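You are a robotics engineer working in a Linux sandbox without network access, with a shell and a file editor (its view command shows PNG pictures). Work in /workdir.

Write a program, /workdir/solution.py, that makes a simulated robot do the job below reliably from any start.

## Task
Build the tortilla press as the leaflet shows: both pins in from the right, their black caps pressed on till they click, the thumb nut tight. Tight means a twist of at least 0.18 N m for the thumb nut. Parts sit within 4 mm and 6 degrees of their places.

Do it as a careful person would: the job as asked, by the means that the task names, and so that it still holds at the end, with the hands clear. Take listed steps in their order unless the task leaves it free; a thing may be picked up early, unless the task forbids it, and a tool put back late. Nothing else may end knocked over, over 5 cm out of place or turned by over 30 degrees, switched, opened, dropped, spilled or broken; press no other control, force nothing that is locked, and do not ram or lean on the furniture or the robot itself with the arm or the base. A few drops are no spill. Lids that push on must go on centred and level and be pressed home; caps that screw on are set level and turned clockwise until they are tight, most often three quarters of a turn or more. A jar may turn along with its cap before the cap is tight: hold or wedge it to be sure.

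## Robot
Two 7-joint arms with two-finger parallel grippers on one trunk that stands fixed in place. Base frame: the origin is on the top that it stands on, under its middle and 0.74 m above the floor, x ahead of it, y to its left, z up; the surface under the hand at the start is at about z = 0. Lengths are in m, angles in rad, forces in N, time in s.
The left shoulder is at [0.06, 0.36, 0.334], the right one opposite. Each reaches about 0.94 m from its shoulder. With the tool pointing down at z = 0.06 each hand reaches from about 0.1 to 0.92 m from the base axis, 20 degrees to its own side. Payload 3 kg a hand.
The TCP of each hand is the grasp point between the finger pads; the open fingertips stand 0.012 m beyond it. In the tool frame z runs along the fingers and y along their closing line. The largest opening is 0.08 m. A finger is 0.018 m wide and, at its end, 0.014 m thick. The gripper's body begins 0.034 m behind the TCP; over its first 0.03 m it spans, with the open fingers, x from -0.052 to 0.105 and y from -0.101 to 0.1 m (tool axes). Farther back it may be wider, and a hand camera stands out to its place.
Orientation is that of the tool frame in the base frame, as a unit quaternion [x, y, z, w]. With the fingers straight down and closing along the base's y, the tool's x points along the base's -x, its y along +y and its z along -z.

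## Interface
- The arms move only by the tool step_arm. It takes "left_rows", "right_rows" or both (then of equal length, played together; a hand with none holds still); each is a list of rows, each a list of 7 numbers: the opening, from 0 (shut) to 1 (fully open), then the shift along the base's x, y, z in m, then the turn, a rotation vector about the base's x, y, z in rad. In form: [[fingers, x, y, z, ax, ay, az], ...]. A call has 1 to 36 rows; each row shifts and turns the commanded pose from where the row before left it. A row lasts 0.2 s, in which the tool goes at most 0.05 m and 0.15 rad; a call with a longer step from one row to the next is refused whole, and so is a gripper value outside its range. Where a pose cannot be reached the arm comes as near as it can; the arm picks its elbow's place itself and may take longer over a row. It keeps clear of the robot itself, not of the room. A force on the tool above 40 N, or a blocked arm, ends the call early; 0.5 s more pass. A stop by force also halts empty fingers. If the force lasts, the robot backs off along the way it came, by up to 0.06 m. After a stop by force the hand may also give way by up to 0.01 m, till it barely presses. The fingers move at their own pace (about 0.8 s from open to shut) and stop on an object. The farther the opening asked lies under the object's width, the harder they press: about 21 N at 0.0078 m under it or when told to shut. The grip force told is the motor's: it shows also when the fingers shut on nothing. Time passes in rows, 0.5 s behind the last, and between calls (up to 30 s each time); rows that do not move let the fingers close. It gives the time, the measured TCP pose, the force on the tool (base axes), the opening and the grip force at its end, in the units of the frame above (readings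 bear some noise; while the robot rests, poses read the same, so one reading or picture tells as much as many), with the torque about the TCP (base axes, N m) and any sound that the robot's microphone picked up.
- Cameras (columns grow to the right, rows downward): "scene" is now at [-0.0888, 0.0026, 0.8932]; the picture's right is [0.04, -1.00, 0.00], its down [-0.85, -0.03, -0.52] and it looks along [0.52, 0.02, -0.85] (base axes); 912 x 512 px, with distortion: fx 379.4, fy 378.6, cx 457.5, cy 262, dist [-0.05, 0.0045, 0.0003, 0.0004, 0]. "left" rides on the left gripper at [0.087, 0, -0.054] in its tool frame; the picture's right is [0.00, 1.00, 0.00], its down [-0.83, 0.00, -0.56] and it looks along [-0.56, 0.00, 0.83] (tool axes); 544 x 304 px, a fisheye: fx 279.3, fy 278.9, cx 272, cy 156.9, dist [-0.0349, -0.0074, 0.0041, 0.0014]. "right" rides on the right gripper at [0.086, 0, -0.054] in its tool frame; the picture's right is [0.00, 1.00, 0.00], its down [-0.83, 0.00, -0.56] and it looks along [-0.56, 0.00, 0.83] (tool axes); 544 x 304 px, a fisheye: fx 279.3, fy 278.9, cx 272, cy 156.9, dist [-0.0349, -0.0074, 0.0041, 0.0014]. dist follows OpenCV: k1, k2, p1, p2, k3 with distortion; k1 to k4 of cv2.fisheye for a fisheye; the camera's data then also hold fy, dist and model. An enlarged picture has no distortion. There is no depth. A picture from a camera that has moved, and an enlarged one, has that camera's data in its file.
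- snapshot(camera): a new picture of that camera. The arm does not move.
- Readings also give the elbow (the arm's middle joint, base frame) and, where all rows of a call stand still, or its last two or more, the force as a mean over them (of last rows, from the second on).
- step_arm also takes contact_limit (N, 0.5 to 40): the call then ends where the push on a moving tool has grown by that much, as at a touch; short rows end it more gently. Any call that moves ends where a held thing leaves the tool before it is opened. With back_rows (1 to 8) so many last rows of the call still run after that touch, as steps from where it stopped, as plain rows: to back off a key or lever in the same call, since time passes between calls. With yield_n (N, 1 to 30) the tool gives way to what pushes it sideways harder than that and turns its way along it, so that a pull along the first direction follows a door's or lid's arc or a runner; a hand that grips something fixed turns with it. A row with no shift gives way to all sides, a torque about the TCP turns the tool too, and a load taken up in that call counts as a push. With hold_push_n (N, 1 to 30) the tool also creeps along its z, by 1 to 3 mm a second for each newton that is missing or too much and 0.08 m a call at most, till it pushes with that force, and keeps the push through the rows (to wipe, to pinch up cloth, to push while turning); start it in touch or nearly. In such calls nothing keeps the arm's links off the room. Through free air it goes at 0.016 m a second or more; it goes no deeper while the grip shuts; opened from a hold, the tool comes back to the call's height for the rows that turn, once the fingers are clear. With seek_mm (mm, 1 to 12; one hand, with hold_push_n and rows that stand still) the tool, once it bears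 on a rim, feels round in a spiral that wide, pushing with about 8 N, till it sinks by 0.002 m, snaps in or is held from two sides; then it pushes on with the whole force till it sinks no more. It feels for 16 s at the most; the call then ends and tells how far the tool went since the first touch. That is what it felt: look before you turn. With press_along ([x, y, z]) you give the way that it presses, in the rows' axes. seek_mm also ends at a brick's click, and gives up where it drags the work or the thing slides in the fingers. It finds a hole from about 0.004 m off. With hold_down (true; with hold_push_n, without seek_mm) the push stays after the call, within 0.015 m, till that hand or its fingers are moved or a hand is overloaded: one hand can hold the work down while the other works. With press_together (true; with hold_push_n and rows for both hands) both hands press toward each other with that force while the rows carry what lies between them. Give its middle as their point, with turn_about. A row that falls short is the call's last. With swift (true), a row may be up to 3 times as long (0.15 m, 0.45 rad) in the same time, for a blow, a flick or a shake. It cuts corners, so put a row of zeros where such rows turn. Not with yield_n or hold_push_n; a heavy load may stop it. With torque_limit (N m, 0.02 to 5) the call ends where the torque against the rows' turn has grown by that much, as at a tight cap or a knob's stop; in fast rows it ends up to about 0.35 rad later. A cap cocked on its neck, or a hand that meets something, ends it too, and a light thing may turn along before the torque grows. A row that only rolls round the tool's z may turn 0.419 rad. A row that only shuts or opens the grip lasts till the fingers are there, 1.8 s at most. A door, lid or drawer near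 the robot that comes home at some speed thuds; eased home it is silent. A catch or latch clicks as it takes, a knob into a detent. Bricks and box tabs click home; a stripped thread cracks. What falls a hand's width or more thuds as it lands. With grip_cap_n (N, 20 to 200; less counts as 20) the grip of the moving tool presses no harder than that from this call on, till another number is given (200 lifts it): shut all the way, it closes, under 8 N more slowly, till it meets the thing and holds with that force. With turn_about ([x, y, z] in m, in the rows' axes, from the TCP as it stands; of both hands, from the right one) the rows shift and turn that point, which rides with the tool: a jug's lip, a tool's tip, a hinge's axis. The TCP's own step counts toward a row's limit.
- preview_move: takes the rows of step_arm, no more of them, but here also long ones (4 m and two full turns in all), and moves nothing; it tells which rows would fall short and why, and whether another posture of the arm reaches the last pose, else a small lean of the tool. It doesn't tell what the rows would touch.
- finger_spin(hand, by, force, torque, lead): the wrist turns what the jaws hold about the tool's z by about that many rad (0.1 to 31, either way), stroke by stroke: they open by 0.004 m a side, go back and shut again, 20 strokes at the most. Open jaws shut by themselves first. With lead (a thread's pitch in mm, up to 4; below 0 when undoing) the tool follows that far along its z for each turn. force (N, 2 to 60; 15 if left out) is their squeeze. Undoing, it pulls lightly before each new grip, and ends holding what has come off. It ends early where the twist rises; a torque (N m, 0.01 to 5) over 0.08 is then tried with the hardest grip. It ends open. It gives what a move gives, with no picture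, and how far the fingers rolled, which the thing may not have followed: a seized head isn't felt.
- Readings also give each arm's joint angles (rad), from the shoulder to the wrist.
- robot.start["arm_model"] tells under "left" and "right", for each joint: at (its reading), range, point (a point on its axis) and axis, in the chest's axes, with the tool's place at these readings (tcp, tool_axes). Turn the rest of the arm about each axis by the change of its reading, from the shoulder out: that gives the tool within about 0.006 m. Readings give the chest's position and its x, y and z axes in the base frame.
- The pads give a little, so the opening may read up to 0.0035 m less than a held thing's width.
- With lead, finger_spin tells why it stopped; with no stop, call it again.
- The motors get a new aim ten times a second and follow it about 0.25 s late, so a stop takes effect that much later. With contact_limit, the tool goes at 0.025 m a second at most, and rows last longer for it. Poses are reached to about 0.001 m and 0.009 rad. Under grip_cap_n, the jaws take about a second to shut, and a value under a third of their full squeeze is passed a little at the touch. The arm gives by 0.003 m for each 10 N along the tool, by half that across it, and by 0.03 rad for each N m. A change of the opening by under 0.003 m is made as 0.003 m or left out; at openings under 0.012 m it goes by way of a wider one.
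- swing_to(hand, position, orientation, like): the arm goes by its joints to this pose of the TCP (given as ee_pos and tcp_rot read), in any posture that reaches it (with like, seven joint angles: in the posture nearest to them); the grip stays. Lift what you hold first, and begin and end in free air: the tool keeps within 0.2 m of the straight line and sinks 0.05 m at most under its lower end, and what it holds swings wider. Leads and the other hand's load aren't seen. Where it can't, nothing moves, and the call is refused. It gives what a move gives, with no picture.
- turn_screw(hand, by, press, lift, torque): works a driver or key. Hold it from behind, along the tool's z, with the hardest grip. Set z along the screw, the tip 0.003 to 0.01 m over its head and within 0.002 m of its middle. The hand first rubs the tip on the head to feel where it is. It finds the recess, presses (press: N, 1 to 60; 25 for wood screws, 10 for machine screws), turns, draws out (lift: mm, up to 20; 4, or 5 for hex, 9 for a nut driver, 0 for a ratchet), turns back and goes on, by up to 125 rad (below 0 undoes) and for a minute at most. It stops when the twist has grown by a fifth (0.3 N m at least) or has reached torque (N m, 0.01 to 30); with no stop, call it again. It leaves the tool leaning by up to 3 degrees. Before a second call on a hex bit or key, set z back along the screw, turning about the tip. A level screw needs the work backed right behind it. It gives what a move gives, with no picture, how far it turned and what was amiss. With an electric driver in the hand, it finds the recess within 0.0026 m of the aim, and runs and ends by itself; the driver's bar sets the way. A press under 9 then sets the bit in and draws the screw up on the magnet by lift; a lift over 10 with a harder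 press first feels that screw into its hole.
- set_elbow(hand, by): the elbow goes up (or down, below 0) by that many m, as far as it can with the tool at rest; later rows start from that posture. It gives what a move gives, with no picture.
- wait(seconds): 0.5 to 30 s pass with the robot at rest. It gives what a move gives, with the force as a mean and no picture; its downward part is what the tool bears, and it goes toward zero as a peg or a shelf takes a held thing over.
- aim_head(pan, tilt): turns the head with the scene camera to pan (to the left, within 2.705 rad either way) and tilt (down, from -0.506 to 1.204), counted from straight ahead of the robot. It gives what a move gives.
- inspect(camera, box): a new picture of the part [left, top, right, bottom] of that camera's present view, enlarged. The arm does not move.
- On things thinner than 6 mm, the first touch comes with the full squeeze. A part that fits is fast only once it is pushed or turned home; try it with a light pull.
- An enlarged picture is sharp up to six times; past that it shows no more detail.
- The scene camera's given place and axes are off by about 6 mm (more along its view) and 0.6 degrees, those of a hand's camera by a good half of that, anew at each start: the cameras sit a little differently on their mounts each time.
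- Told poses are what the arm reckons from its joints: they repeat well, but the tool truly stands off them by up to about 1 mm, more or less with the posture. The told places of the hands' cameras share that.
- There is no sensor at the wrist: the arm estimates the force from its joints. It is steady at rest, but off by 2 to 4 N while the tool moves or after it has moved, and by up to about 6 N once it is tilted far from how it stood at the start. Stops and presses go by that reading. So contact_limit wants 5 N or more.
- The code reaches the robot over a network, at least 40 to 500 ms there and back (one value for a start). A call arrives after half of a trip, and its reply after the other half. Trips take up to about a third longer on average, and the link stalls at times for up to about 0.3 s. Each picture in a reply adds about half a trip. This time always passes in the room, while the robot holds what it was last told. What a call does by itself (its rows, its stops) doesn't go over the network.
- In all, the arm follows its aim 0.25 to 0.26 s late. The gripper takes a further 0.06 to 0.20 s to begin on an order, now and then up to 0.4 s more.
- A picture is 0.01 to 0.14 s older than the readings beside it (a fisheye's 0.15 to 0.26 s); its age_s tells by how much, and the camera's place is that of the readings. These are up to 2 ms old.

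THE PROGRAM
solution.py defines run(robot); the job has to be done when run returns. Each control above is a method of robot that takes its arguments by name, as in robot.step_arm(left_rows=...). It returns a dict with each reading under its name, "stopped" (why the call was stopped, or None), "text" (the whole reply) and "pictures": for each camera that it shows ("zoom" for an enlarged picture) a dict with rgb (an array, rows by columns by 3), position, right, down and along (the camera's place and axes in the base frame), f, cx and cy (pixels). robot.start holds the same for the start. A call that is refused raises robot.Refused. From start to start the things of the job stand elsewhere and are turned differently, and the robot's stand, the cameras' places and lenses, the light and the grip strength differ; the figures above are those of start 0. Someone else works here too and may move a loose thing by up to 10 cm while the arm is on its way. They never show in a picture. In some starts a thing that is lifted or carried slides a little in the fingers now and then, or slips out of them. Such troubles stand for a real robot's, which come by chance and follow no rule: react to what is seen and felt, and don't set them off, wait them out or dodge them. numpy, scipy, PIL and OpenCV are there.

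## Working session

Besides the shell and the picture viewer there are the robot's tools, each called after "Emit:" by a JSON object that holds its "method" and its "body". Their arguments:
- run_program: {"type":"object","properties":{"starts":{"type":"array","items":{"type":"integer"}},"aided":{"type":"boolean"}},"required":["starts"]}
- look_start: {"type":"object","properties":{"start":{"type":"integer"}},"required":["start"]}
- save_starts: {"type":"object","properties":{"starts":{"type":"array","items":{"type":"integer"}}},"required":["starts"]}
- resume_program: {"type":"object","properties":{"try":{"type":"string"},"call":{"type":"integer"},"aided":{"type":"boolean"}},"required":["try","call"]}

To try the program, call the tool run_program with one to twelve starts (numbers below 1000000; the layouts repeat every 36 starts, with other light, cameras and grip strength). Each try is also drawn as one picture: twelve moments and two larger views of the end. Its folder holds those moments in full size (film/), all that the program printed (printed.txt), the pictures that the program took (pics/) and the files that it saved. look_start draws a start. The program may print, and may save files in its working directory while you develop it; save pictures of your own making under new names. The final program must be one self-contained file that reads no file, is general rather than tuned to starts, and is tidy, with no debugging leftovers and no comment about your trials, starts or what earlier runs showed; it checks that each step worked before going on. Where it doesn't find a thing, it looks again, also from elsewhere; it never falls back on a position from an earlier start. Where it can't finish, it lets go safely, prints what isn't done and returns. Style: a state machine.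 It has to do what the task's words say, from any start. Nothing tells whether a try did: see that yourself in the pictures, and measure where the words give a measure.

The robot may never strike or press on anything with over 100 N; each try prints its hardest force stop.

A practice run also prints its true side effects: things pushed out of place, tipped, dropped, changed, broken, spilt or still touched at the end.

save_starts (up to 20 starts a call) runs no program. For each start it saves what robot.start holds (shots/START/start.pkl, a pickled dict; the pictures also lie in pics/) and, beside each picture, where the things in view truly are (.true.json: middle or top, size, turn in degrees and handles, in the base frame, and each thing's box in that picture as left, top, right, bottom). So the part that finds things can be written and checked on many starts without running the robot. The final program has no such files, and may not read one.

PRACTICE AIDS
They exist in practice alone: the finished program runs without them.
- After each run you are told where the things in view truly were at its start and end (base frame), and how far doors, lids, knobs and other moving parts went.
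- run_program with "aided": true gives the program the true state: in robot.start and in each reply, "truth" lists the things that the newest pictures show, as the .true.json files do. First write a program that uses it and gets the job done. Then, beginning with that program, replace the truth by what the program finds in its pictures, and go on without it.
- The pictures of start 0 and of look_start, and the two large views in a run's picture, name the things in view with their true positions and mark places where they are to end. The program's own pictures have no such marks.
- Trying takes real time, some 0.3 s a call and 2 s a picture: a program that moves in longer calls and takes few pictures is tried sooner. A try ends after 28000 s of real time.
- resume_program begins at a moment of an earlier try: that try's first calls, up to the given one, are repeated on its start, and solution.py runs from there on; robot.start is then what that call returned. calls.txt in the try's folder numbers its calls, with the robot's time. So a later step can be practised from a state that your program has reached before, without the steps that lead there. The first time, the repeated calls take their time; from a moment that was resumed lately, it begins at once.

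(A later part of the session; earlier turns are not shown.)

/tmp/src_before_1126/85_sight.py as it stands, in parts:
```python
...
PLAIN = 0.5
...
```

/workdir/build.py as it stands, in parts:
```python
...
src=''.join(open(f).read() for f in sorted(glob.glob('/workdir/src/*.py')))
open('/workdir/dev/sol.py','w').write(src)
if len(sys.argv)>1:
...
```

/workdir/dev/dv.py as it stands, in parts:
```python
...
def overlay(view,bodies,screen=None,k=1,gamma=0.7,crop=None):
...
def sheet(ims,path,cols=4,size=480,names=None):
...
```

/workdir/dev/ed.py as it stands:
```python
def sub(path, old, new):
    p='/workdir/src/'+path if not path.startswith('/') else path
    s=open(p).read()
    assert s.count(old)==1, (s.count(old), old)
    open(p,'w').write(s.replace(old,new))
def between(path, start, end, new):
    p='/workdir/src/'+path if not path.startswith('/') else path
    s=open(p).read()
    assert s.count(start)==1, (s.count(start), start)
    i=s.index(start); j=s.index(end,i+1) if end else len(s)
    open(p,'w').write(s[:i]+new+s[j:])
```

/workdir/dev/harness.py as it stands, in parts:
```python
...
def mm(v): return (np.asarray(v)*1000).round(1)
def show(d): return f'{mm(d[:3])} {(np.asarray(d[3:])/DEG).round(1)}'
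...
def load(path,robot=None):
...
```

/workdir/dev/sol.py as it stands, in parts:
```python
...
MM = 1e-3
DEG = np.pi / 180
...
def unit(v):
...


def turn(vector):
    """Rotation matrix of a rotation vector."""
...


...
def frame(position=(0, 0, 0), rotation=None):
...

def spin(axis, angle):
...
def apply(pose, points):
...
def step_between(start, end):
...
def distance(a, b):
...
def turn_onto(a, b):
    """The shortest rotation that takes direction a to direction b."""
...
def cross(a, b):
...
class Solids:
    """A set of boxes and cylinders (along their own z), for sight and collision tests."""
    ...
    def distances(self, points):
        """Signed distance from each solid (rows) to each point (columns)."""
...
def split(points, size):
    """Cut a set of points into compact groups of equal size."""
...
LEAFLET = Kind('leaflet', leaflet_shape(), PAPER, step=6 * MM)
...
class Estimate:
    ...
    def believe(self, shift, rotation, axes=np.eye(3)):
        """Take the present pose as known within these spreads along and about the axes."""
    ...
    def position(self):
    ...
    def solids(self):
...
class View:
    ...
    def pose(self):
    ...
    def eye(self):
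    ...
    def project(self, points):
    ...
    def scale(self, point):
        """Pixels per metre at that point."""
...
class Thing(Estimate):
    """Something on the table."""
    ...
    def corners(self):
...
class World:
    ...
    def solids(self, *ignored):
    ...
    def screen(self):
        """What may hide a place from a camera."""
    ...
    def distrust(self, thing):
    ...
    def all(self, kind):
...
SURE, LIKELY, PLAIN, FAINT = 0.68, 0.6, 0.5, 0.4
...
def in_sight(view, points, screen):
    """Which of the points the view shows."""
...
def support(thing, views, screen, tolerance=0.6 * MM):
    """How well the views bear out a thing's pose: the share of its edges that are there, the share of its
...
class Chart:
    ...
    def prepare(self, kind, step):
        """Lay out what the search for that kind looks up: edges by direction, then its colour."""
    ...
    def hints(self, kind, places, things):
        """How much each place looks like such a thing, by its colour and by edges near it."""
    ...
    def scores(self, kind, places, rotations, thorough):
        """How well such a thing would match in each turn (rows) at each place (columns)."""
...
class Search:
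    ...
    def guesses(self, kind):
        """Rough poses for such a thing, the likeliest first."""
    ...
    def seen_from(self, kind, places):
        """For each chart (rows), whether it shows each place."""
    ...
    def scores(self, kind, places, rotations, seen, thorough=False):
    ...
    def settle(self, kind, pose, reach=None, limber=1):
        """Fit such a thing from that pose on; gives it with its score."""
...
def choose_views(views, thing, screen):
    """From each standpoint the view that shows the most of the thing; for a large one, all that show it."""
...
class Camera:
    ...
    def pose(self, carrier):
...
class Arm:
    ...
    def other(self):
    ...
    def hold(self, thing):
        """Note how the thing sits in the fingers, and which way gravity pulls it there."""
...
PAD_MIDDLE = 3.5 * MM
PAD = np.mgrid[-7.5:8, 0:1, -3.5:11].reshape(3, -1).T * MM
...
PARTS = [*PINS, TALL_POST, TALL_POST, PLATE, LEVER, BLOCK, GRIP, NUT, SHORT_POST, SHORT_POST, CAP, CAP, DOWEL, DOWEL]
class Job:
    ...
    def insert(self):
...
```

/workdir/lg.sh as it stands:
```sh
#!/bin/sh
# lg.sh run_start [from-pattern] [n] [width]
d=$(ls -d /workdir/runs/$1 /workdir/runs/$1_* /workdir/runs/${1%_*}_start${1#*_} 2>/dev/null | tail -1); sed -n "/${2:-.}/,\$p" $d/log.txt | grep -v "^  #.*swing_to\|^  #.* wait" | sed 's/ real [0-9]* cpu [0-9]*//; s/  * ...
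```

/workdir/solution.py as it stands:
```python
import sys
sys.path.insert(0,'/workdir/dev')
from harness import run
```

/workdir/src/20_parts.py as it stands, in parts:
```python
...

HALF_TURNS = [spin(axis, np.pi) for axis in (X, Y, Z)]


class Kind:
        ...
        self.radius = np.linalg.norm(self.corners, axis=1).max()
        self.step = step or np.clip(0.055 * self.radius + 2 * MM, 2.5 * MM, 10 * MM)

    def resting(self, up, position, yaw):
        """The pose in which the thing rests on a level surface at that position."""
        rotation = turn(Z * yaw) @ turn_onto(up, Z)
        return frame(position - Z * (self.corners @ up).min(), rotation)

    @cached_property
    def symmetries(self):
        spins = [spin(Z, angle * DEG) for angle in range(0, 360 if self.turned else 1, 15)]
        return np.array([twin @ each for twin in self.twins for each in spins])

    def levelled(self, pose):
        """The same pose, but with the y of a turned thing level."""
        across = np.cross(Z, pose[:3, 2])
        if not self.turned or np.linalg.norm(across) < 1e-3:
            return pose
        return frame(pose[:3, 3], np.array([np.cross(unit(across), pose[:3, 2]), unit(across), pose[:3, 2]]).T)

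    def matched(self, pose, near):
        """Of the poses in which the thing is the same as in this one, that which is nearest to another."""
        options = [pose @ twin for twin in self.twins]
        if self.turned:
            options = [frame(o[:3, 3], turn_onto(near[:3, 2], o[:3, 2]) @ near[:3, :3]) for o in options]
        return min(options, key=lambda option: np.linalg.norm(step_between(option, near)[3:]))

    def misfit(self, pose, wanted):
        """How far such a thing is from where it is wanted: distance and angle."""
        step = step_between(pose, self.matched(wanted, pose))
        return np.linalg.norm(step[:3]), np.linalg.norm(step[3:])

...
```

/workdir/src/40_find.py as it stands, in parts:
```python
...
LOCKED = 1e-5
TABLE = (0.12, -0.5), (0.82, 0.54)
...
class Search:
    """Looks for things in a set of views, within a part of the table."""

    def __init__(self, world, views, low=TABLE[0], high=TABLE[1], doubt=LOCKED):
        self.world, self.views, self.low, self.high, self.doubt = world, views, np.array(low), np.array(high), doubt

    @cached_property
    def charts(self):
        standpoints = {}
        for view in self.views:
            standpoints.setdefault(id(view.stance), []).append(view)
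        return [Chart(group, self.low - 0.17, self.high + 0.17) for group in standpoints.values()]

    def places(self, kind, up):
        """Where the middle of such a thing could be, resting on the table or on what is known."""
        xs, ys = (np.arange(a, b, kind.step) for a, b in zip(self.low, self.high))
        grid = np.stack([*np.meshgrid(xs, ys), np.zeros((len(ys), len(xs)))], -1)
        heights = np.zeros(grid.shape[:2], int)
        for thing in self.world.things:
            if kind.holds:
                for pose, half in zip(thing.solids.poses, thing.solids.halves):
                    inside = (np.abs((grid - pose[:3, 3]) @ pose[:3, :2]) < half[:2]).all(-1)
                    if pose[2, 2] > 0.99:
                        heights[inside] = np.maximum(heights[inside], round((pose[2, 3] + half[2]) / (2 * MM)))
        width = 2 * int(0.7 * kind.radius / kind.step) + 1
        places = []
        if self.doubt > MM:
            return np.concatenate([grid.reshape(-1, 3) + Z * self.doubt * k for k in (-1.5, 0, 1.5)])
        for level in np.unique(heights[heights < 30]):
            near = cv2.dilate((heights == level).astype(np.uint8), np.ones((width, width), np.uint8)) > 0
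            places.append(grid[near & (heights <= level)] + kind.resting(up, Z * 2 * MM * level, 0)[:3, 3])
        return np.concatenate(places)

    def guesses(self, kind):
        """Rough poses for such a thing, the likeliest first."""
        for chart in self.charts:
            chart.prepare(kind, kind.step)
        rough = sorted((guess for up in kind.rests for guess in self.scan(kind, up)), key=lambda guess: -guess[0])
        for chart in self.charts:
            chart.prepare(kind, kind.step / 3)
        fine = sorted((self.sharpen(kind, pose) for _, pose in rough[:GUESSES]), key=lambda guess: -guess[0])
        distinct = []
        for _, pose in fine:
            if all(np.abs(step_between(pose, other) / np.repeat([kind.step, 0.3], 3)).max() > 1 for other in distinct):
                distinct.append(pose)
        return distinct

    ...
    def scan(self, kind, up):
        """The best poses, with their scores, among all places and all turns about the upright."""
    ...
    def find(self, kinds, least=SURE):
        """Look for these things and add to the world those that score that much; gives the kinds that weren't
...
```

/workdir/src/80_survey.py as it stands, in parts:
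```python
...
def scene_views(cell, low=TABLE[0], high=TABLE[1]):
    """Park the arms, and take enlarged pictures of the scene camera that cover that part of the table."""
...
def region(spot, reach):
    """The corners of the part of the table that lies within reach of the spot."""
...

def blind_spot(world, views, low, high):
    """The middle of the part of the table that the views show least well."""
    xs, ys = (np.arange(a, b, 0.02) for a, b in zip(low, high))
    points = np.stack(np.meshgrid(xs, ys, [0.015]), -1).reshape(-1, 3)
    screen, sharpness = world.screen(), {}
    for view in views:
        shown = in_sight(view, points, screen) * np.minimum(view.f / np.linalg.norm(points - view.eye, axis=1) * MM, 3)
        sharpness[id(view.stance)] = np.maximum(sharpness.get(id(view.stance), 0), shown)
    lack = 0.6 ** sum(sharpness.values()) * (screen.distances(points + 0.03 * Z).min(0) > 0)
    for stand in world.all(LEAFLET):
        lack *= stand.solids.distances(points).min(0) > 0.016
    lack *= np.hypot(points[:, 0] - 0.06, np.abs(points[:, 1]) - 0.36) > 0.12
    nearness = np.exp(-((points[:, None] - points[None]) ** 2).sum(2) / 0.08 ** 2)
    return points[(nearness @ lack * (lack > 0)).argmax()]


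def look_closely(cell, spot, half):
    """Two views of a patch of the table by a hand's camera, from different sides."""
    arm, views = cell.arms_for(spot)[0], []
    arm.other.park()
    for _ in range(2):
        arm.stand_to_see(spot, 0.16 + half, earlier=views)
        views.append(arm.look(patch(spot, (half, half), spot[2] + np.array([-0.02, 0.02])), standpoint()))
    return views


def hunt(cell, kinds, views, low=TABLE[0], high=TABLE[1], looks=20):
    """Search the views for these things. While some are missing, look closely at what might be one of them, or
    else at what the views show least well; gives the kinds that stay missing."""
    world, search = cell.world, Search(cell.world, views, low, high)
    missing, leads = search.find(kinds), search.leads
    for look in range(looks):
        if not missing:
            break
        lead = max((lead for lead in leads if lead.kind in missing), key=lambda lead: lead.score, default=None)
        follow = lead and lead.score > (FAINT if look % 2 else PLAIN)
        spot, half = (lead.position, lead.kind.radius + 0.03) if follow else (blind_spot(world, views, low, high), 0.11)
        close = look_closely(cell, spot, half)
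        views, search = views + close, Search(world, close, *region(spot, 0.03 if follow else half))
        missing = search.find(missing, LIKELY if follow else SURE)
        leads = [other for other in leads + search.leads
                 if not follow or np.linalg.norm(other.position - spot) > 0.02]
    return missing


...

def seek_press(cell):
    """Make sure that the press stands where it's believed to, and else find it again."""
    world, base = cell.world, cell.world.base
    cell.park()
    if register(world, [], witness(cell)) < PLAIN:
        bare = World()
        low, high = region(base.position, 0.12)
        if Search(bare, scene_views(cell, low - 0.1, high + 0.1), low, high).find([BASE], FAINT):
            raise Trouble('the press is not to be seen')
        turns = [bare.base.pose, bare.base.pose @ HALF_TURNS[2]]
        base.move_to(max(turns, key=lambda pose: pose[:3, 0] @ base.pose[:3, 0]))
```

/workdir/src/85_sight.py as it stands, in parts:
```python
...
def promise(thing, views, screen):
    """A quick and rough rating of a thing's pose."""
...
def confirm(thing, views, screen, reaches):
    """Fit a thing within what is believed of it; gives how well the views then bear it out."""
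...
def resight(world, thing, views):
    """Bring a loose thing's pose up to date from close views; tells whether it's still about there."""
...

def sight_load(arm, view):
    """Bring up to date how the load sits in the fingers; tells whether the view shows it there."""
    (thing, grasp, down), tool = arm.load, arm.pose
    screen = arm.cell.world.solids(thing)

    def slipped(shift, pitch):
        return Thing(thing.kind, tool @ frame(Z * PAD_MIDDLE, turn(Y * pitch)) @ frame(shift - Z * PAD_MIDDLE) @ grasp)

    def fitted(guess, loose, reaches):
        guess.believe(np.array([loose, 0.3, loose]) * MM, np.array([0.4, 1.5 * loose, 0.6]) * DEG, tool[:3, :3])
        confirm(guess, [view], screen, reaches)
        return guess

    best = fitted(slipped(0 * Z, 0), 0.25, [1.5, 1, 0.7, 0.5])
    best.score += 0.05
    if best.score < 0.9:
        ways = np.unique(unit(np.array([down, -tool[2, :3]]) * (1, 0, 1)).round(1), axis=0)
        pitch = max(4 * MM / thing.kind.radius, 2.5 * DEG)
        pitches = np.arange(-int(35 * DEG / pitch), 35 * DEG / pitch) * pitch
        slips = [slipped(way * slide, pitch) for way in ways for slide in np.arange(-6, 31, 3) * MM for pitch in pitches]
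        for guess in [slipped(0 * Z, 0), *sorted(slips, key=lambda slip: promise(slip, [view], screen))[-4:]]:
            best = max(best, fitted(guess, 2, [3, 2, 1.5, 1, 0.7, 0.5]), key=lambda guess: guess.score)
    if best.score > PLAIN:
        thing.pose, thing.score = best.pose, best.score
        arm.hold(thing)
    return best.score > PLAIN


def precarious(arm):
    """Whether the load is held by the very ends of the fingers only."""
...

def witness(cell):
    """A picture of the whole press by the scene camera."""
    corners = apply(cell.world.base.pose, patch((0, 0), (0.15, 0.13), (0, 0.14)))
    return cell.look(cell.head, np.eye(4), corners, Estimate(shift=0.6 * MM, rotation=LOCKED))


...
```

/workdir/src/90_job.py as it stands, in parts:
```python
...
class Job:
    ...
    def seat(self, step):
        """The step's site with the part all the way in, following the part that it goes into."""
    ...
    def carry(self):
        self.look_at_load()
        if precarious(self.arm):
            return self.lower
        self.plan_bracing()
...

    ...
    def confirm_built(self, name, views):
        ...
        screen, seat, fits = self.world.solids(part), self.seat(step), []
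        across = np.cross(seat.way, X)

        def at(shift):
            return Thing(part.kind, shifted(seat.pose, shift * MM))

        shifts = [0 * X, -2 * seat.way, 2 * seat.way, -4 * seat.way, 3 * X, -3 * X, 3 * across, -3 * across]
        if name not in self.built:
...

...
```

```bash
cd /workdir && ./lg.sh 032_27 . 400 230 | grep " find" | head -4; ./lg.sh 032_27 . 400 150 | grep " find" | sed -n '5,23p' | cut -c1-110 | awk 'NR%3==0'; cat > /tmp/e.py <<'E'
import sys; sys.path.insert(0,'/workdir/dev')
from ed import *
sub('20_parts.py','''    @cached_property
    def symmetries(self):''','''    @cached_property
    def leans(self):
        """Own directions that may point up while the thing leans on something."""
        rests = np.array([twin[:3, :3] @ up for twin in [np.eye(4), *self.lookalikes] for up in self.rests])
        ups = np.array([turn(Z * roll * DEG) @ turn(Y * pitch * DEG) @ Z
                        for pitch in range(0, 181, 2) for roll in range(0, 1 if self.turned else 360, 3)])
        slopes = np.arccos(np.clip(ups @ rests.T, -1, 1)).min(1)
        chosen = list(self.rests)
        for up in ups[np.argsort(slopes, kind='stable')[:(slopes < STEEPEST).sum()]]:
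            alike = np.concatenate([np.array(chosen) @ twin[:3, :3] for twin in self.twins])
            if np.abs((alike - up) @ self.corners.T).max(1).min() > 2 * self.step:
                chosen.append(up)
        return chosen[len(self.rests):]

    @cached_property
    def symmetries(self):''')
sub('20_parts.py','''HALF_TURNS = [spin(axis, np.pi) for axis in (X, Y, Z)]
''','''HALF_TURNS = [spin(axis, np.pi) for axis in (X, Y, Z)]
STEEPEST = 36 * DEG
''')
sub('40_find.py','''    """Looks for things in a set of views, within a part of the table."""

    def __init__(self, world, views, low=TABLE[0], high=TABLE[1], doubt=LOCKED):
        self.world, self.views, self.low, self.high, self.doubt = world, views, np.array(low), np.array(high), doubt
''','''    """Looks for things in a set of views, within a part of the table: for those that rest flat, or else `leaning`."""

    def __init__(self, world, views, low=TABLE[0], high=TABLE[1], doubt=LOCKED, leaning=False):
        self.world, self.views, self.low, self.high = world, views, np.array(low), np.array(high)
        self.doubt, self.leaning = doubt, leaning
''')
sub('40_find.py','''            places.append(grid[near & (heights <= level)] + kind.resting(up, Z * 2 * MM * level, 0)[:3, 3])
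''','''            lift = kind.resting(up, Z * 2 * MM * level, 0)[:3, 3]
            places.append(grid[(near | self.leaning) & (heights * 2 * MM < lift[2])] + lift)
''')
sub('40_find.py','''        rough = sorted((guess for up in kind.rests for guess in self.scan(kind, up)), key=lambda guess: -guess[0])
''','''        ups = kind.leans if self.leaning else kind.rests
        rough = sorted((guess for up in ups for guess in self.scan(kind, up)), key=lambda guess: -guess[0])
''')
E
python3 /tmp/e.py; python3 build.py; cat > dev/t41.py <<'E'
import sys,glob,cProfile,pstats; from harness import *
t=time.time()
for k in dict.fromkeys(PARTS): print(k.name,len(k.leans),end='; ')
print(time.time()-t)
world,views,low,high,kinds,n=load(sys.argv[1]); del world.things[n:]
print(low,high,len(views))
s=Search(world,views,low,high,leaning=True); t=time.time()
pr=cProfile.Profile(); pr.enable(); m=s.find(kinds); pr.disable()
print(time.time()-t,[(t.kind.name,round(t.score,2),mm(t.position),t.pose[:3,2].round(2)) for t in world.things[n:]+s.leads[-3:]])
pstats.Stats(pr).sort_stats('cumtime').print_stats(14)
E
cd dev; python3 t41.py ../runs/032_start27/fits/0300_find.pkl | grep -v "^$" | cut -c1-250 | sed 's#/workdir/dev/##'
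```

```text
 find 2s leaflet 0.70 [297 21 0] 
 find 33s pin board 0.90 [489 284 0] | post board 0.81 [500 -243 0] 
 find 180s long pin 0.77 [619 289 23] | short pin 0.84 [564 257 23] | tall post 1.16 [583 -219 67] | tall post 1.14 [587 -159 67] | plate 0.86 [407 -328 16] | lever 0.87 [499 290 17] | red grip 0.89 [435 259 22] | thumb nut 0.93 [
 find 2s dowel 0.75 [300 281 18] MISSING ['block', 'cap'] leads block 0.42 [262 286 20] block 0.35 [267 267 20] block 0.31 [279 287 7]
 find 0s MISSING ['cap'] leads
 find 0s MISSING ['cap'] leads
 find 0s MISSING ['cap'] leads
 find 0s MISSING ['cap'] leads
 find 0s MISSING ['cap'] leads
 find 0s MISSING ['cap'] leads
long pin 6; short pin 4; tall post 22; plate 76; lever 103; block 10; red grip 2; thumb nut 1; short post 26; cap 4; dowel 1; 2.209216594696045
[ 0.45 -0.03] [0.55 0.07] 2
37.52455806732178 [('plate', np.float64(0.8), array([525.4,   3.7,  61.5]), array([-0.2 ,  0.  ,  0.98]))]
         12084014 function calls (12063781 primitive calls) in 37.524 seconds
   Ordered by: cumulative time
   List reduced from 308 to 14 due to restriction <14>
   ncalls  tottime  percall  cumtime  percall filename:lineno(function)
        1    0.000    0.000   37.524   37.524 sol.py:1131(find)
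        1    0.001    0.001   37.422   37.422 sol.py:1118(candidates)
        1    0.000    0.000   37.079   37.079 sol.py:1011(guesses)
  18935/8    0.016    0.000   36.988    4.623 {built-in method builtins.sorted}
     1201    0.011    0.000   36.746    0.031 sol.py:1016(<genexpr>)
     1276    0.123    0.000   36.735    0.029 sol.py:1041(scan)
      596    0.105    0.000   34.306    0.058 sol.py:1034(scores)
     1074    7.234    0.007   34.181    0.032 sol.py:951(scores)
    83993    8.005    0.000   14.846    0.000 sol.py:308(outline)
   302679    4.013    0.000    4.013    0.000 {method 'reduce' of 'numpy.ufunc' objects}
   103036    1.013    0.000    3.431    0.000 sol.py:18(unit)
   172672    0.157    0.000    2.670    0.000 {method 'sum' of 'numpy.ndarray' objects}
```

```bash
cd /workdir && grep " find 180s" runs/032_start27/log.txt | cut -c230-700; cat dev/at.py; python3 - <<'E'
import sys; sys.path.insert(0,'/workdir/dev')
from harness import *
import glob
for f in sorted(glob.glob('/workdir/runs/032_start27/fits/*_find.pkl'))[1:22]:
    world,views,low,high,kinds,n=load(f); print(((low+high)/2*1000).round().astype(int),end=' ')
E
```

```text
thumb nut 0.93 [405 446   6] | short post 0.83 [ 648 -348   39] | short post 0.75 [649 -87  33] | cap 0.88 [ 675 -311    9] | dowel 0.88 [405 163  25] MISSING ['block', 'cap', 'dowel'] leads dowel 0.65 [298 281  18] block 0.61 [236 320  13] dowel 0.60 [299 281  22]
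"""at.py run_start pkl x y z [half mm]: crops of all views round a point, with the world's overlay"""
import sys; sys.path.insert(0,'/workdir/dev')
from harness import *
from dv import sheet
import glob
run=sys.argv[1].replace('_','_start'); f=sorted(glob.glob(f'/workdir/runs/{run}/fits/{int(sys.argv[2]):04}_find.pkl'))[0]
w,views,low,high,kinds,n=load(f); p=np.array(sys.argv[3:6],float)*MM; half=float(sys.argv[6])*MM if len(sys.argv)>6 else 0.05
ims=[];names=[]
for i,v in enumerate(views):
    px=v.project(p[None])[0]
    if not v.contains(px,5): continue
    im=overlay(v,[t for t in w.things if np.linalg.norm(t.position-p)<t.kind.radius+half],Solids()); r=int(half*v.scale(p))
    im=np.pad(im,((r,r),(r,r),(0,0))); x,y=px.astype(int); ims.append(im[y:y+2*r,x:x+2*r]); names.append(f'{i} {v.scale(p)/1000:.1f}px/mm seen {in_sight(v,p[None],w.solids(*[t for t in w.things if t.kind.holds]))[0]}')
sheet(ims[:10],'/workdir/v/a.png',min(5,len(ims)),256 if len(ims)>4 else 1280//max(len(ims),3),names); print(len(ims))
[470  20] [298 281] [236 320] [480  20] [480  20] [480  20] [480  20] [480  20] [480  20] [480  20] [480  20] [480  20] [480  20] [480  20] [480  20] [480  20] [480  20] [480  20] [480  20] [480  20] [480  20] 
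```

```bash
cd /workdir && python3 dev/at.py 032_27 53 649 -228 15 40; cat > dev/t42.py <<'E'
import sys,glob; from harness import *
world,views,low,high,kinds,n=load(sys.argv[1]); print(low,high,len(views),[k.name for k in kinds])
kind=eval(sys.argv[2]); p=np.array(sys.argv[3:6],float)*MM
s=Search(world,views,low,high)
for up in kind.rests:
    t=s.settle(kind,kind.resting(up,p*(1,1,0)+Z*float(sys.argv[6])*MM,0)); print(up,t.score,mm(t.position),support(t,choose_views(views,t,world.screen()),world.screen(),MM))
print([ (mm(g[:3,3]).round().tolist(),g[2,2].round()) for g in s.guesses(kind)[:12]])
E
cd dev; python3 t42.py ../runs/032_start27/fits/0053_find.pkl CAP 649 -228 15 6; ls ../runs/032_start27/fits | head -5; grep -n " find" ../runs/032_start27/log.txt | sed -n '5,7p' | cut -c1-200
```

```text
4
[ 0.12 -0.5 ] [0.82 0.54] 37 ['pin board', 'post board']
[0. 0. 1.] 0.5741482009826365 [ 649.7 -228.1   15.4] (np.float64(0.6496523198247248), np.float64(0.3837776506940524), np.float64(3.0))
[1. 0. 0.] 0.5472350018282472 [ 649.8 -227.9   14. ] (np.float64(0.5765716640088394), np.float64(0.44911879301071167), np.float64(3.0))
[-0. -0. -1.] 0.5350556290139395 [ 649.8 -228.1   14.2] (np.float64(0.6055977740852266), np.float64(0.38351650536060333), np.float64(2.7))
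[([676.0, -312.0, 9.0], np.float64(0.0)), ([671.0, -309.0, 15.0], np.float64(0.0)), ([676.0, -310.0, 9.0], np.float64(1.0)), ([672.0, -308.0, 15.0], np.float64(1.0)), ([676.0, -310.0, 9.0], np.float64(-1.0)), ([672.0, -308.0, 15.0], np.float64(-1.0)), ([575.0, -277.0, 29.0], np.float64(0.0)), ([672.0, -307.0, 15.0], np.float64(0.0)), ([571.0, -338.0, 29.0], np.float64(0.0)), ([572.0, -276.0, 29.0], np.float64(1.0)), ([650.0, -227.0, 15.0], np.float64(-1.0)), ([615.0, 362.0, 15.0], np.float64(0.0))]
0013_find.pkl
0053_find.pkl
0059_find.pkl
0065_find.pkl
0071_find.pkl
18:   find 0s block 0.91 [233 320   7] MISSING ['cap'] leads
21:   find 0s  MISSING ['cap'] leads
24:   find 0s  MISSING ['cap'] leads
```

View /workdir/v/a.png

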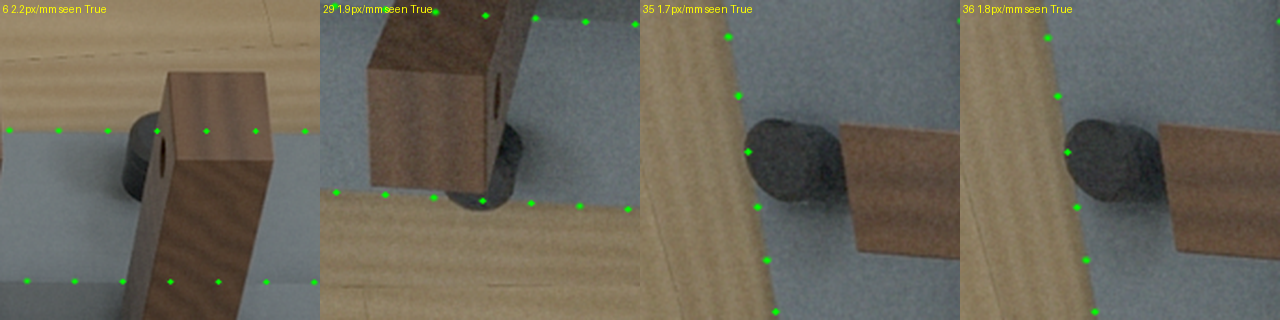

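```bash
cd /workdir && cat > dev/t42.py <<'E'
import sys,glob; from harness import *
_,views,low,high,kinds,n=load(sys.argv[1]+'/fits/0053_find.pkl'); world=load(sys.argv[1]+'/fits/0059_find.pkl')[0]
kind=eval(sys.argv[2]); p=np.array(sys.argv[3:6],float)*MM
s=Search(world,views,low,high)
for up in kind.rests:
    t=s.settle(kind,kind.resting(up,p*(1,1,0)+Z*float(sys.argv[6])*MM,0)); print(up,t.score,mm(t.position),np.round(support(t,choose_views(views,t,world.screen()),world.screen(),MM),2))
g=s.guesses(kind)
print([ (*mm(g[:3,3]).round().astype(int).tolist(),int(g[2,2].round())) for g in g[:25]])
for c in s.charts: c.prepare(kind,kind.step)
print('seen',s.seen_from(kind,p[None]).T,'hints',[c.hints(kind,p[None],world.things).round(2) for c in s.charts])
print([c.scores(kind,p[None],[np.eye(3)],False).round(2) for c in s.charts])
s.find([kind]); print([(round(t.score,2),*mm(t.position).round().tolist()) for t in s.leads])
E
cd dev; python3 t42.py ../runs/032_start27 CAP 649 -228 15 6
```

```text
[0. 0. 1.] 0.7006496500337821 [ 650. -228.   15.] [0.82 0.88 1.  ]
[1. 0. 0.] 0.6933378333615752 [ 650.  -228.    13.8] [0.74 0.79 1.32]
[-0. -0. -1.] 0.6317785573496925 [ 649.4 -227.9   15.3] [0.74 0.87 1.  ]
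[(650, -228, 15, 1), (650, -228, 15, -1), (575, -277, 29, 0), (650, -228, 15, 0), (571, -338, 29, 0), (572, -276, 29, 1), (574, -277, 23, -1), (651, -224, 15, 0), (569, -336, 23, -1), (557, 284, 21, -1), (567, -334, 29, 1), (650, -224, 15, 1), (590, -128, 15, 0), (581, -126, 15, 0), (597, -128, 15, 0), (650, -224, 15, -1), (612, 353, 9, -1), (443, -236, 21, 0), (578, -126, 15, 1), (596, -127, 15, 1), (592, -128, 15, 1)]
seen [[False False False False  True]] hints [array([0.]), array([0.]), array([0.]), array([0.]), array([0.71])]
[array([[0.38]], dtype=float32), array([[0.02]], dtype=float32), array([[0.15]], dtype=float32), array([[0.47]], dtype=float32), array([[0.85]], dtype=float32)]
[]
```

```bash
cd /workdir && cat > /tmp/e.py <<'E'
import sys; sys.path.insert(0,'/workdir/dev')
from ed import *
# ---- hunt
between('80_survey.py','def blind_spot(','def look_closely','''def blind_spot(world, views, low, high, visited):
    """The middle of the part of the table that the views show least well, away from the spots already visited."""
    xs, ys = (np.arange(a, b, 0.02) for a, b in zip(low, high))
    points = np.stack(np.meshgrid(xs, ys, [0.015]), -1).reshape(-1, 3)
    screen, sharpness = world.screen(), {}
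    for _ in range(3):
        points[screen.distances(points).min(0) < 5 * MM, 2] += 0.025
    for view in views:
        shown = in_sight(view, points, screen) * np.minimum(view.f / np.linalg.norm(points - view.eye, axis=1) * MM, 3)
        sharpness[id(view.stance)] = np.maximum(sharpness.get(id(view.stance), 0), shown)
    lack = 0.6 ** sum(sharpness.values()) * (points[:, 2] < 0.08)
    for stand in world.all(LEAFLET):
        lack *= stand.solids.distances(points * (1, 1, 0.3)).min(0) > 0.016
    lack *= np.hypot(points[:, 0] - 0.06, np.abs(points[:, 1]) - 0.36) > 0.12
    for spot in visited:
        lack[np.linalg.norm(points - spot, axis=1) < 0.09] *= 0.2
    nearness = np.exp(-((points[:, None] - points[None]) ** 2).sum(2) / 0.08 ** 2)
    return points[(nearness @ lack * (lack > 0)).argmax()]


''')
between('80_survey.py','def hunt(','def seek_press','''def find_near(world, kind, views, spot, reach):
    """Look for such a thing near a spot, lying flat or else leaning; tells whether it was found."""
    return any(not Search(world, views, *region(spot, reach), leaning=leaning).find([kind], least)
               for leaning, least in ((False, SURE), (True, SURE), (False, LIKELY)))


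def hunt(cell, kinds, views, low=TABLE[0], high=TABLE[1], looks=20):
    """Search the views for these things. While some are missing, look closely at what might be one of them, or
    else at what the views show least well; gives the kinds that stay missing."""
    world, search, visited = cell.world, Search(cell.world, views, low, high), []
    missing = search.find(kinds)
    if 0 < len(missing) < len(kinds):
        missing = search.find(missing)
    leads = search.leads
    for look in range(looks):
        if not missing:
            break
        lead = max((lead for lead in leads if lead.kind in missing), key=lambda lead: lead.score, default=None)
        if lead and lead.score > (FAINT if look % 2 else PLAIN):
            close = look_closely(cell, lead.position, lead.kind.radius + 0.03)
            if find_near(world, lead.kind, close, lead.position, 0.03):
                missing.remove(lead.kind)
            leads = [other for other in leads if distance(other.pose, lead.pose) > 0.02]
        else:
            visited.append(blind_spot(world, views, low, high, visited))
            close = look_closely(cell, visited[-1], 0.11)
            search = Search(world, close, *region(visited[-1], 0.11))
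            missing, leads = search.find(missing), leads + search.leads
        views = views + close
    return missing


def seek(cell, thing):
    """Look afresh for a thing: where it was last known, round there, and all over the table."""
    world, kind, spot = cell.world, thing.kind, thing.position
    world.things.remove(thing)
    views = look_closely(cell, spot, kind.radius + 0.05)
    if resight(world, thing, views) and thing.score - world.distrust(thing) > LIKELY:
        world.things.append(thing)
    elif not find_near(world, kind, views, spot, 0.05):
        views += scene_views(cell)
        if hunt(cell, [kind], views, *region(spot, 0.15), looks=5) and not find_near(world, kind, views, spot, 0.14):
            hunt(cell, [kind], views)


''')
sub('80_survey.py',"missing, leads = search.find(missing), leads + search.leads\n","missing = search.find(missing)\n            leads = leads + search.leads\n")
# ---- load
between('85_sight.py','def sight_load(','def witness','''def contact(arm):
    """The points of a pad, in the tool's frame, that bear on the load."""
    pad = apply(arm.pose, PAD + Y * (arm.width / 2 - 1.5 * MM))
    return PAD[arm.load.thing.solids.distances(pad).min(0) < 0.5 * MM]


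def sight_load(arm, view):
    """Bring up to date how the load sits in the fingers; tells whether the view shows it there.
    It is taken to have stayed put, or else to have pitched and slid down, and only then to have slid otherwise."""
    (thing, grasp, down), tool = arm.load, arm.pose
    screen, pivot = arm.cell.world.solids(thing), np.r_[contact(arm), [PAD_MIDDLE * Z]].mean(0)
    pitch = max(4 * MM / thing.kind.radius, 2.5 * DEG)
    pitches = np.arange(-int(35 * DEG / pitch), 35 * DEG / pitch) * pitch

    def fitted(guess, way, along, across, bonus):
        axes = tool[:3, :3] @ turn_onto(Z, way)
        guess.believe(np.array([across, 0.3, along]) * MM, np.array([0.4, 1.5 * along, 0.6]) * DEG, axes)
        guess.score = confirm(guess, [view], screen, [3, 2, 1.5, 1, 0.7, 0.5][2 * (along < 1):]) + bonus
        return guess

    def likeliest(shifts):
        slips = [Thing(thing.kind, tool @ frame(pivot, turn(Y * pitch)) @ frame(shift * MM - pivot) @ grasp)
                 for shift in shifts for pitch in pitches]
        return [Thing(thing.kind, tool @ grasp), *sorted(slips, key=lambda slip: promise(slip, [view], screen))[-4:]]

    fits = [fitted(Thing(thing.kind, tool @ grasp), Z, 0.25, 0.25, 0.05)]
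    if fits[0].score < 0.9:
        for way in np.unique(unit(np.array([down, -tool[2, :3]]) * (1, 0, 1)).round(1), axis=0):
            fits += [fitted(guess, unit(way), 2, 0.2, 0) for guess in likeliest(np.arange(-6, 31, 3)[:, None] * way)]
    if max(guess.score for guess in fits) < LIKELY:
        fits += [fitted(guess, Z, 2, 2, -0.05) for guess in likeliest(np.mgrid[-9:10:3, 0:1, -6:10:3].reshape(3, -1).T)]
    best = max(fits, key=lambda guess: guess.score)
    if best.score > PLAIN:
        thing.pose, thing.score = best.pose, best.score
        arm.hold(thing)
    return best.score > PLAIN


''')
sub('90_job.py',"        if precarious(self.arm):\n","        if not (contact(self.arm)[:, 2] < 9 * MM).any():\n")
sub('90_job.py',"""        across = np.cross(seat.way, X)

""","\n")
sub('90_job.py',"3 * X, -3 * X, 3 * across, -3 * across]","3 * X, -3 * X, 3 * Y, -3 * Y]")
E
python3 /tmp/e.py; python3 build.py; cat > dev/t43.py <<'E'
import sys,glob; from harness import *
for f in sorted(glob.glob('/workdir/runs/032_start*/fits/*_load.pkl')+glob.glob('/workdir/runs/029_start4/fits/*_load.pkl')):
    arm,view=load(f); b=arm.load.grasp; t=time.time(); ok=sight_load(arm,view); d=step_between(b,arm.load.grasp)
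    if not ok or np.abs(d[:3]).max()>0.95*MM or np.abs(d[3:]).max()>DEG or arm.load.thing.score<0.7:
        print(f.split('/')[3],f.split('/')[-1][:4],arm.load.thing.kind.name,ok,round(arm.load.thing.score,2),show(d),round(time.time()-t,1),flush=True)
E
cd dev; python3 t43.py
```

```text
029_start4 0107 short post True 0.78 [-0.  -0.6 21.1] [ 0.4 -4.  -0.7] 1.2
029_start4 0108 short post True 0.77 [-0.  -0.6 21.1] [ 0.4 -4.  -0.7] 1.2
029_start4 0109 short post True 0.78 [-0.  -0.6 21.1] [ 0.4 -4.  -0.7] 1.1
032_start0 0131 short post True 0.7 [-0.3 -0.2 -0.5] [-0.1  0.1 -0.1] 0.8
032_start0 0153 short post True 0.67 [-0.2 -0.4 -0.2] [-0.3 -0.1 -0.1] 0.6
032_start0 0317 dowel True 0.67 [-0.  0. -0.] [-0. -0. -0.] 0.3
032_start0 0342 dowel True 0.75 [2.8 0.1 2.9] [-0.  23.7  0.1] 0.4
032_start0 0371 dowel True 0.81 [ 6.5 -0.4  8. ] [ 0.1 21.6  0.3] 0.3
032_start0 0375 dowel True 0.86 [ 3.1 -0.1  4.6] [-0.2 22.4 -1.2] 0.5
032_start0 0397 block True 0.66 [ 0.  -0.4  0. ] [-0.  -0.1 -0.2] 0.8
032_start0 0404 block True 0.68 [ 0.1 -0.   0.1] [-0.  -0.1  0. ] 0.7
032_start0 0494 cap True 0.85 [ 0.4 -0.4 -1.3] [-0.  17.6  0. ] 0.3
032_start0 0503 cap True 0.88 [-2.9 -0.3  2.8] [ 0.  12.5 -0. ] 0.4
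032_start0 0612 red grip True 0.62 [ 0.1 -0.3  0.1] [ 0.1 -0.1 -0. ] 0.5
032_start0 0623 red grip True 0.62 [ 0.1 -0.  -0. ] [ 0.1  0.1 -0. ] 0.3
032_start13 0132 short post True 0.64 [-0.1 -0.7 -0.3] [-0.  -0.3 -0.5] 0.9
032_start13 0138 short post True 0.68 [-0.   0.  -0.1] [ 0.2 -0.2 -0.1] 0.7
032_start13 0187 long pin True 0.67 [ 0.   0.  -0.1] [-0. -0. -0.] 2.2
032_start13 0225 cap True 0.67 [ 0. -0. -0.] [ 0.  -0.   0.1] 0.4
032_start13 0258 dowel True 0.87 [ 1.8 -0.9 -4.8] [ 0.3 17.1 -0.1] 0.6
032_start13 0328 block True 0.59 [ 0. -0. -0.] [ 0.  -0.1  0. ] 5.5
032_start13 0331 block True 0.58 [ 0.1 -0.  -0.1] [-0.   0.   0.1] 4.8
032_start14 0136 short post True 0.67 [0.1 0.1 0. ] [ 0.1 -0.2  0. ] 0.6
032_start14 0139 short post True 0.69 [ 0.  -0.1  0.1] [0.1 0.2 0.2] 0.6
032_start4 0132 short post True 0.91 [-0.  -0.5 13.3] [ 0.3 -0.9 -0.3] 0.8
032_start4 0289 dowel True 0.75 [-0.  -0.4 -0.4] [-0.3  2.   0.1] 0.5
032_start4 0342 block True 0.7 [ 0.1 -0.1  0. ] [0.1 0.  0.1] 1.3
032_start4 0345 block True 0.67 [ 0.   0.  -0.1] [ 0.1 -0.   0.1] 1.2
032_start4 0568 thumb nut True 0.66 [ 0.1 -0.3  0.1] [ 0.1 -0.  -0.1] 0.9
032_start4 0588 thumb nut True 0.92 [ 0.  -0.   4.5] [ 0.  -0.9  0. ] 0.5
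032_start8 0073 tall post True 0.69 [ 0. -0. -0.] [ 0.1 -0.1  0.1] 1.1
032_start8 0076 tall post True 0.66 [ 0.1 -0.  -0.1] [-0.   0.1  0. ] 1.2
032_start8 0139 short post True 0.63 [-0.3 -0.3 -0.3] [-0.3 -0.   0.1] 1.1
032_start8 0192 plate True 0.53 [ 4.1 -0.2 -5. ] [ 1.1  7.6 -0.3] 9.4
032_start8 0193 plate True 0.53 [ 4.1 -0.2 -4.9] [ 1.1  7.6 -0.3] 9.8
032_start8 0197 plate True 0.5 [ 3.7  0.1 -4.8] [ 0.9  7.9 -0.3] 8.7
```

```bash
cd /workdir && cat > dev/t44.py <<'E'
import sys,glob; from harness import *
from dv import sheet
ims=[];names=[]
for a in sys.argv[1:]:
    r,n=a.split('/'); f=glob.glob(f'/workdir/runs/{r.replace("_","_start")}/fits/{int(n):04}_load.pkl')[0]
    arm,view=load(f); t=arm.load.thing; b=arm.load.grasp; old=Thing(t.kind,t.pose)
    p=view.project(t.position[None])[0].astype(int); r=int(min(1.5*t.kind.radius*view.scale(t.position),400))
    crop=lambda im:np.pad(im,((r,r),(r,r),(0,0)))[p[1]:p[1]+2*r,p[0]:p[0]+2*r]
    s0=confirm(old.believe(.25*MM,.4*DEG),[view],Solids(),[1.5,1,.7,.5]); sight_load(arm,view)
    ims+=[crop(overlay(view,[old],Solids())),crop(overlay(view,[t],Solids()))]; names+=[f'{a} before {s0:.2f}',f'after {t.score:.2f}']
sheet(ims,'/workdir/v/a.png',6,260,names)
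E
cd dev; python3 t44.py 032_0/342 032_0/371 032_0/494 032_0/503 032_13/258 032_4/588 032_8/192 032_4/132 032_13/328
```

```text
(no output)
```

View /workdir/v/a.png

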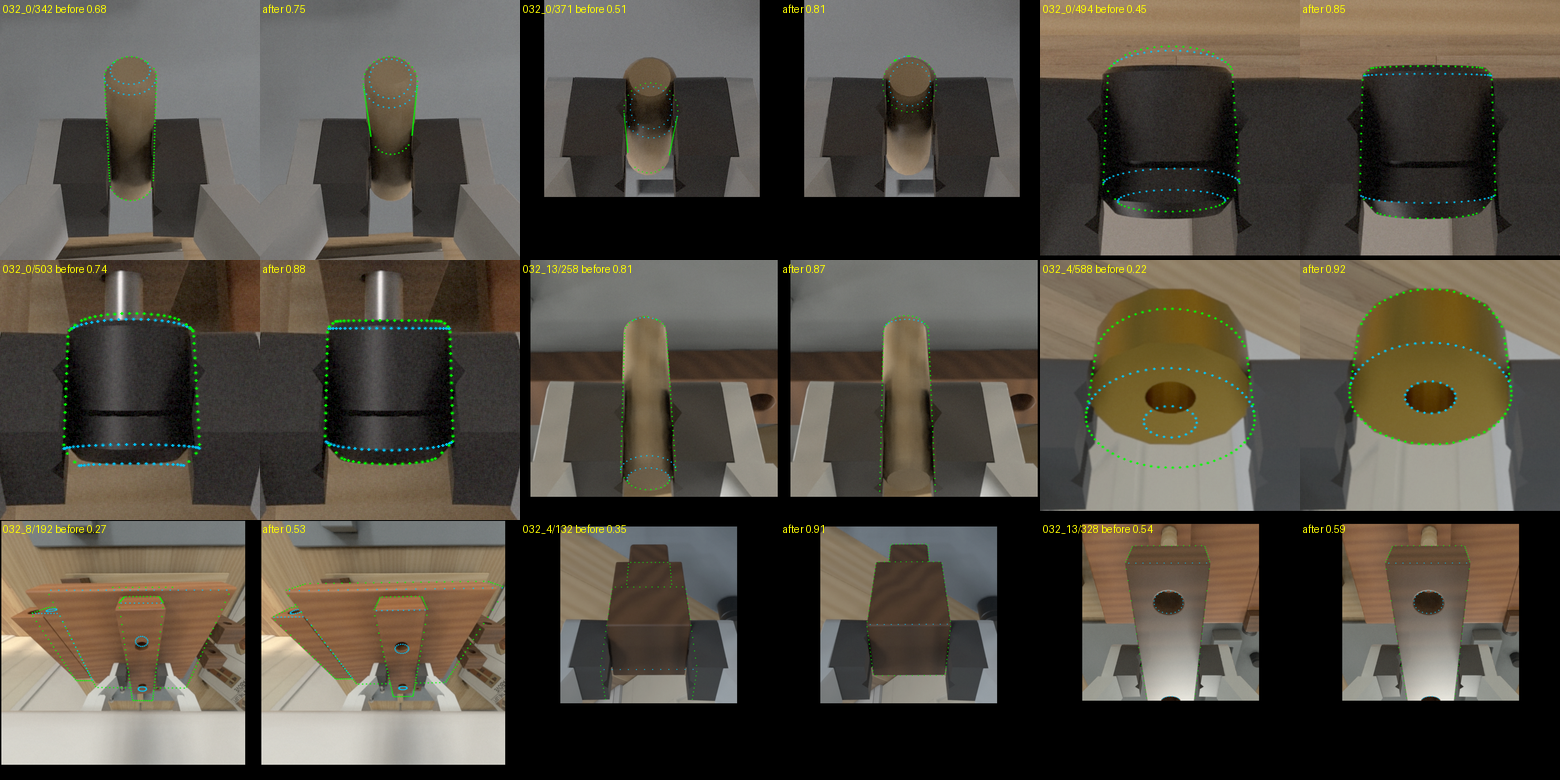

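```bash
cd /workdir && sed -n '/^def trace/,$p' src/30_fit.py
```

```text
def trace(view, body, screen):
    """The edges of a body that the view shows: points in the body's frame, their
    normals in the picture, and which of them lie on the silhouette."""
    eye = view.eye
    local, tangents, outward = body.shape.outline(apply(inverse(body.pose), eye))
    points = apply(body.pose, local)
    pixels = view.project(points)
    keep = np.flatnonzero(view.contains(pixels, 3) & (np.linalg.norm(points - eye, axis=1) > NEAREST))
    hiding = Solids.join([body.solids.grown(-0.15 * MM), screen])
    keep = keep[~hiding.hide(points[keep] + 0.4 * MM * unit(eye - points[keep]), eye)]
    points, pixels, axes = points[keep], pixels[keep], body.pose[:3, :3].T
    along = unit(view.project(points + 0.1 * MM * tangents[keep] @ axes) - pixels)
    normals = along[:, ::-1] * (1, -1)
    side = ((view.project(points + 0.1 * MM * outward[keep] @ axes) - pixels) * normals).sum(1)
    normals[side < 0] *= -1
    return Trace(local[keep], normals, outward[keep].any(1))


def find_edges(view, pixels, normals, reach):
    """Search along each normal for the likeliest edge: its offset in pixels and its strength (0 to 1)."""
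    pitch = 1 if reach <= 14 else 2
    n = int(np.ceil(reach / pitch)) + 2
    offsets = np.arange(-n, n + 1) * pitch
    line = pixels[:, None] + offsets[None, :, None] * normals[:, None]
    aside = 2 * pitch * normals[:, None, ::-1] * (1, -1)
    profile = view.colours(np.concatenate([line - aside, line, line + aside]), pitch)
    profile = profile.reshape(3, len(pixels), -1, 3).sum(0) / 3
    change = (profile[:, 2:] - profile[:, :-2]) / profile.mean(1)[:, None] @ TONES
    slope = np.sqrt(np.einsum('ijk,ijk->ij', change, change))
    before, here, after = slope[:, :-2], slope[:, 1:-1], slope[:, 2:]
    strength = here ** 2 / (here ** 2 + EDGE_CONTRAST ** 2) * ((here >= before) & (here > after))
    merit = strength * here ** 0.25 * np.exp(-0.5 * (offsets[2:-2] / (0.6 * reach)) ** 2)
    best = np.arange(len(pixels)), merit.argmax(1)
    bend = np.minimum(before[best] - 2 * here[best] + after[best], -1e-9)
    fraction = np.clip(0.5 * (before[best] - after[best]) / bend, -0.5, 0.5)
    return offsets[2:-2][best[1]] + pitch * fraction, strength[best]


TONES = np.array([[0.3, 0.5, 0.2], [1.5, -1.5, 0], [0, 1.5, -1.5]], np.float32).T
BLACK_LEVEL = 12
EDGE_CONTRAST = 0.06
EDGE_SPREAD = 0.5
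EDGE_COUNT = 20
MODEL_SPREAD = 0.15 * MM
BEVEL = 0.2 * MM
PLAY = 0.5 * MM
Match = namedtuple('Match', 'view body')


def fit(matches, free, screen, reaches, steps=2):
    """Adjust the `free` estimates until the bodies' edges lie on those in the views.

    `reaches` are the shrinking search distances in metres. Some errors are shared by all edges of
    a body: its outline may be a little larger or smaller, and a rider has some play."""
    slots = {id(e): slice(6 * i, 6 * i + 6) for i, e in enumerate(free)}
    bodies = list({id(m.body): m.body for m in matches}.values())
    for stage, reach in enumerate(reaches):
        if stage % 2 == 0:
            traces = [trace(view, body, Solids.join([screen, view.screen] + [b.solids for b in bodies if b is not body]))
                      for view, body in matches]
        for _ in range(steps):
            hessian, gradient = np.zeros((6 * len(free),) * 2), np.zeros(6 * len(free))
            for estimate in free:
                slot = slots[id(estimate)]
                hessian[slot, slot] += estimate.info
                gradient[slot] += estimate.info @ step_between(estimate.pose, estimate.prior)
            for (view, body), edges in zip(matches, traces):
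                if len(edges.points) < 4:
                    continue
                camera = view.pose
                axes, eye = camera[:3, :3], camera[:3, 3]
                points = apply(body.pose, edges.points)
                local = (points - eye) @ axes
                flat = local[:, :2] / local[:, 2:]
                scale = view.f / np.median(local[:, 2])
                span = np.clip(reach * scale, 2.0, 60.0)
                offset, strength = find_edges(view, view.f * flat + view.centre, edges.normals, span)
                weight = strength / (1 + (offset / max(0.3 * span, 0.8)) ** 2) ** 2
                weight *= min(1, EDGE_COUNT / max(weight.sum(), 1)) / max(EDGE_SPREAD, 0.08 * span, MODEL_SPREAD * scale) ** 2
                pull = view.f / local[:, 2:] * np.c_[edges.normals, -(edges.normals * flat).sum(1)]
                world = pull @ axes.T
                rows = np.zeros((len(points), len(gradient)))
                for mover in free:
                    if body is mover or body in mover.riders:
                        rows[:, slots[id(mover)]] = np.c_[world, cross(points - mover.position, world)]
                if id(view.stance) in slots:
                    rows[:, slots[id(view.stance)]] = -np.c_[world, cross(points - eye, world)]
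                if id(view.mount) in slots:
                    rows[:, slots[id(view.mount)]] = -np.c_[pull, cross(local, pull)]
                play = PLAY * any(body in mover.riders for mover in free)
                shared = scale * np.c_[play * edges.normals, BEVEL * edges.outer]
                weighted = rows.T * weight
                weighted -= weighted @ shared @ np.linalg.solve(np.eye(3) + shared.T * weight @ shared, shared.T * weight)
                hessian += weighted @ rows
                gradient += weighted @ offset
            change = np.linalg.solve(hessian, gradient)
            for estimate in free:
                estimate.move_to(nudged(estimate.pose, change[slots[id(estimate)]]))
```

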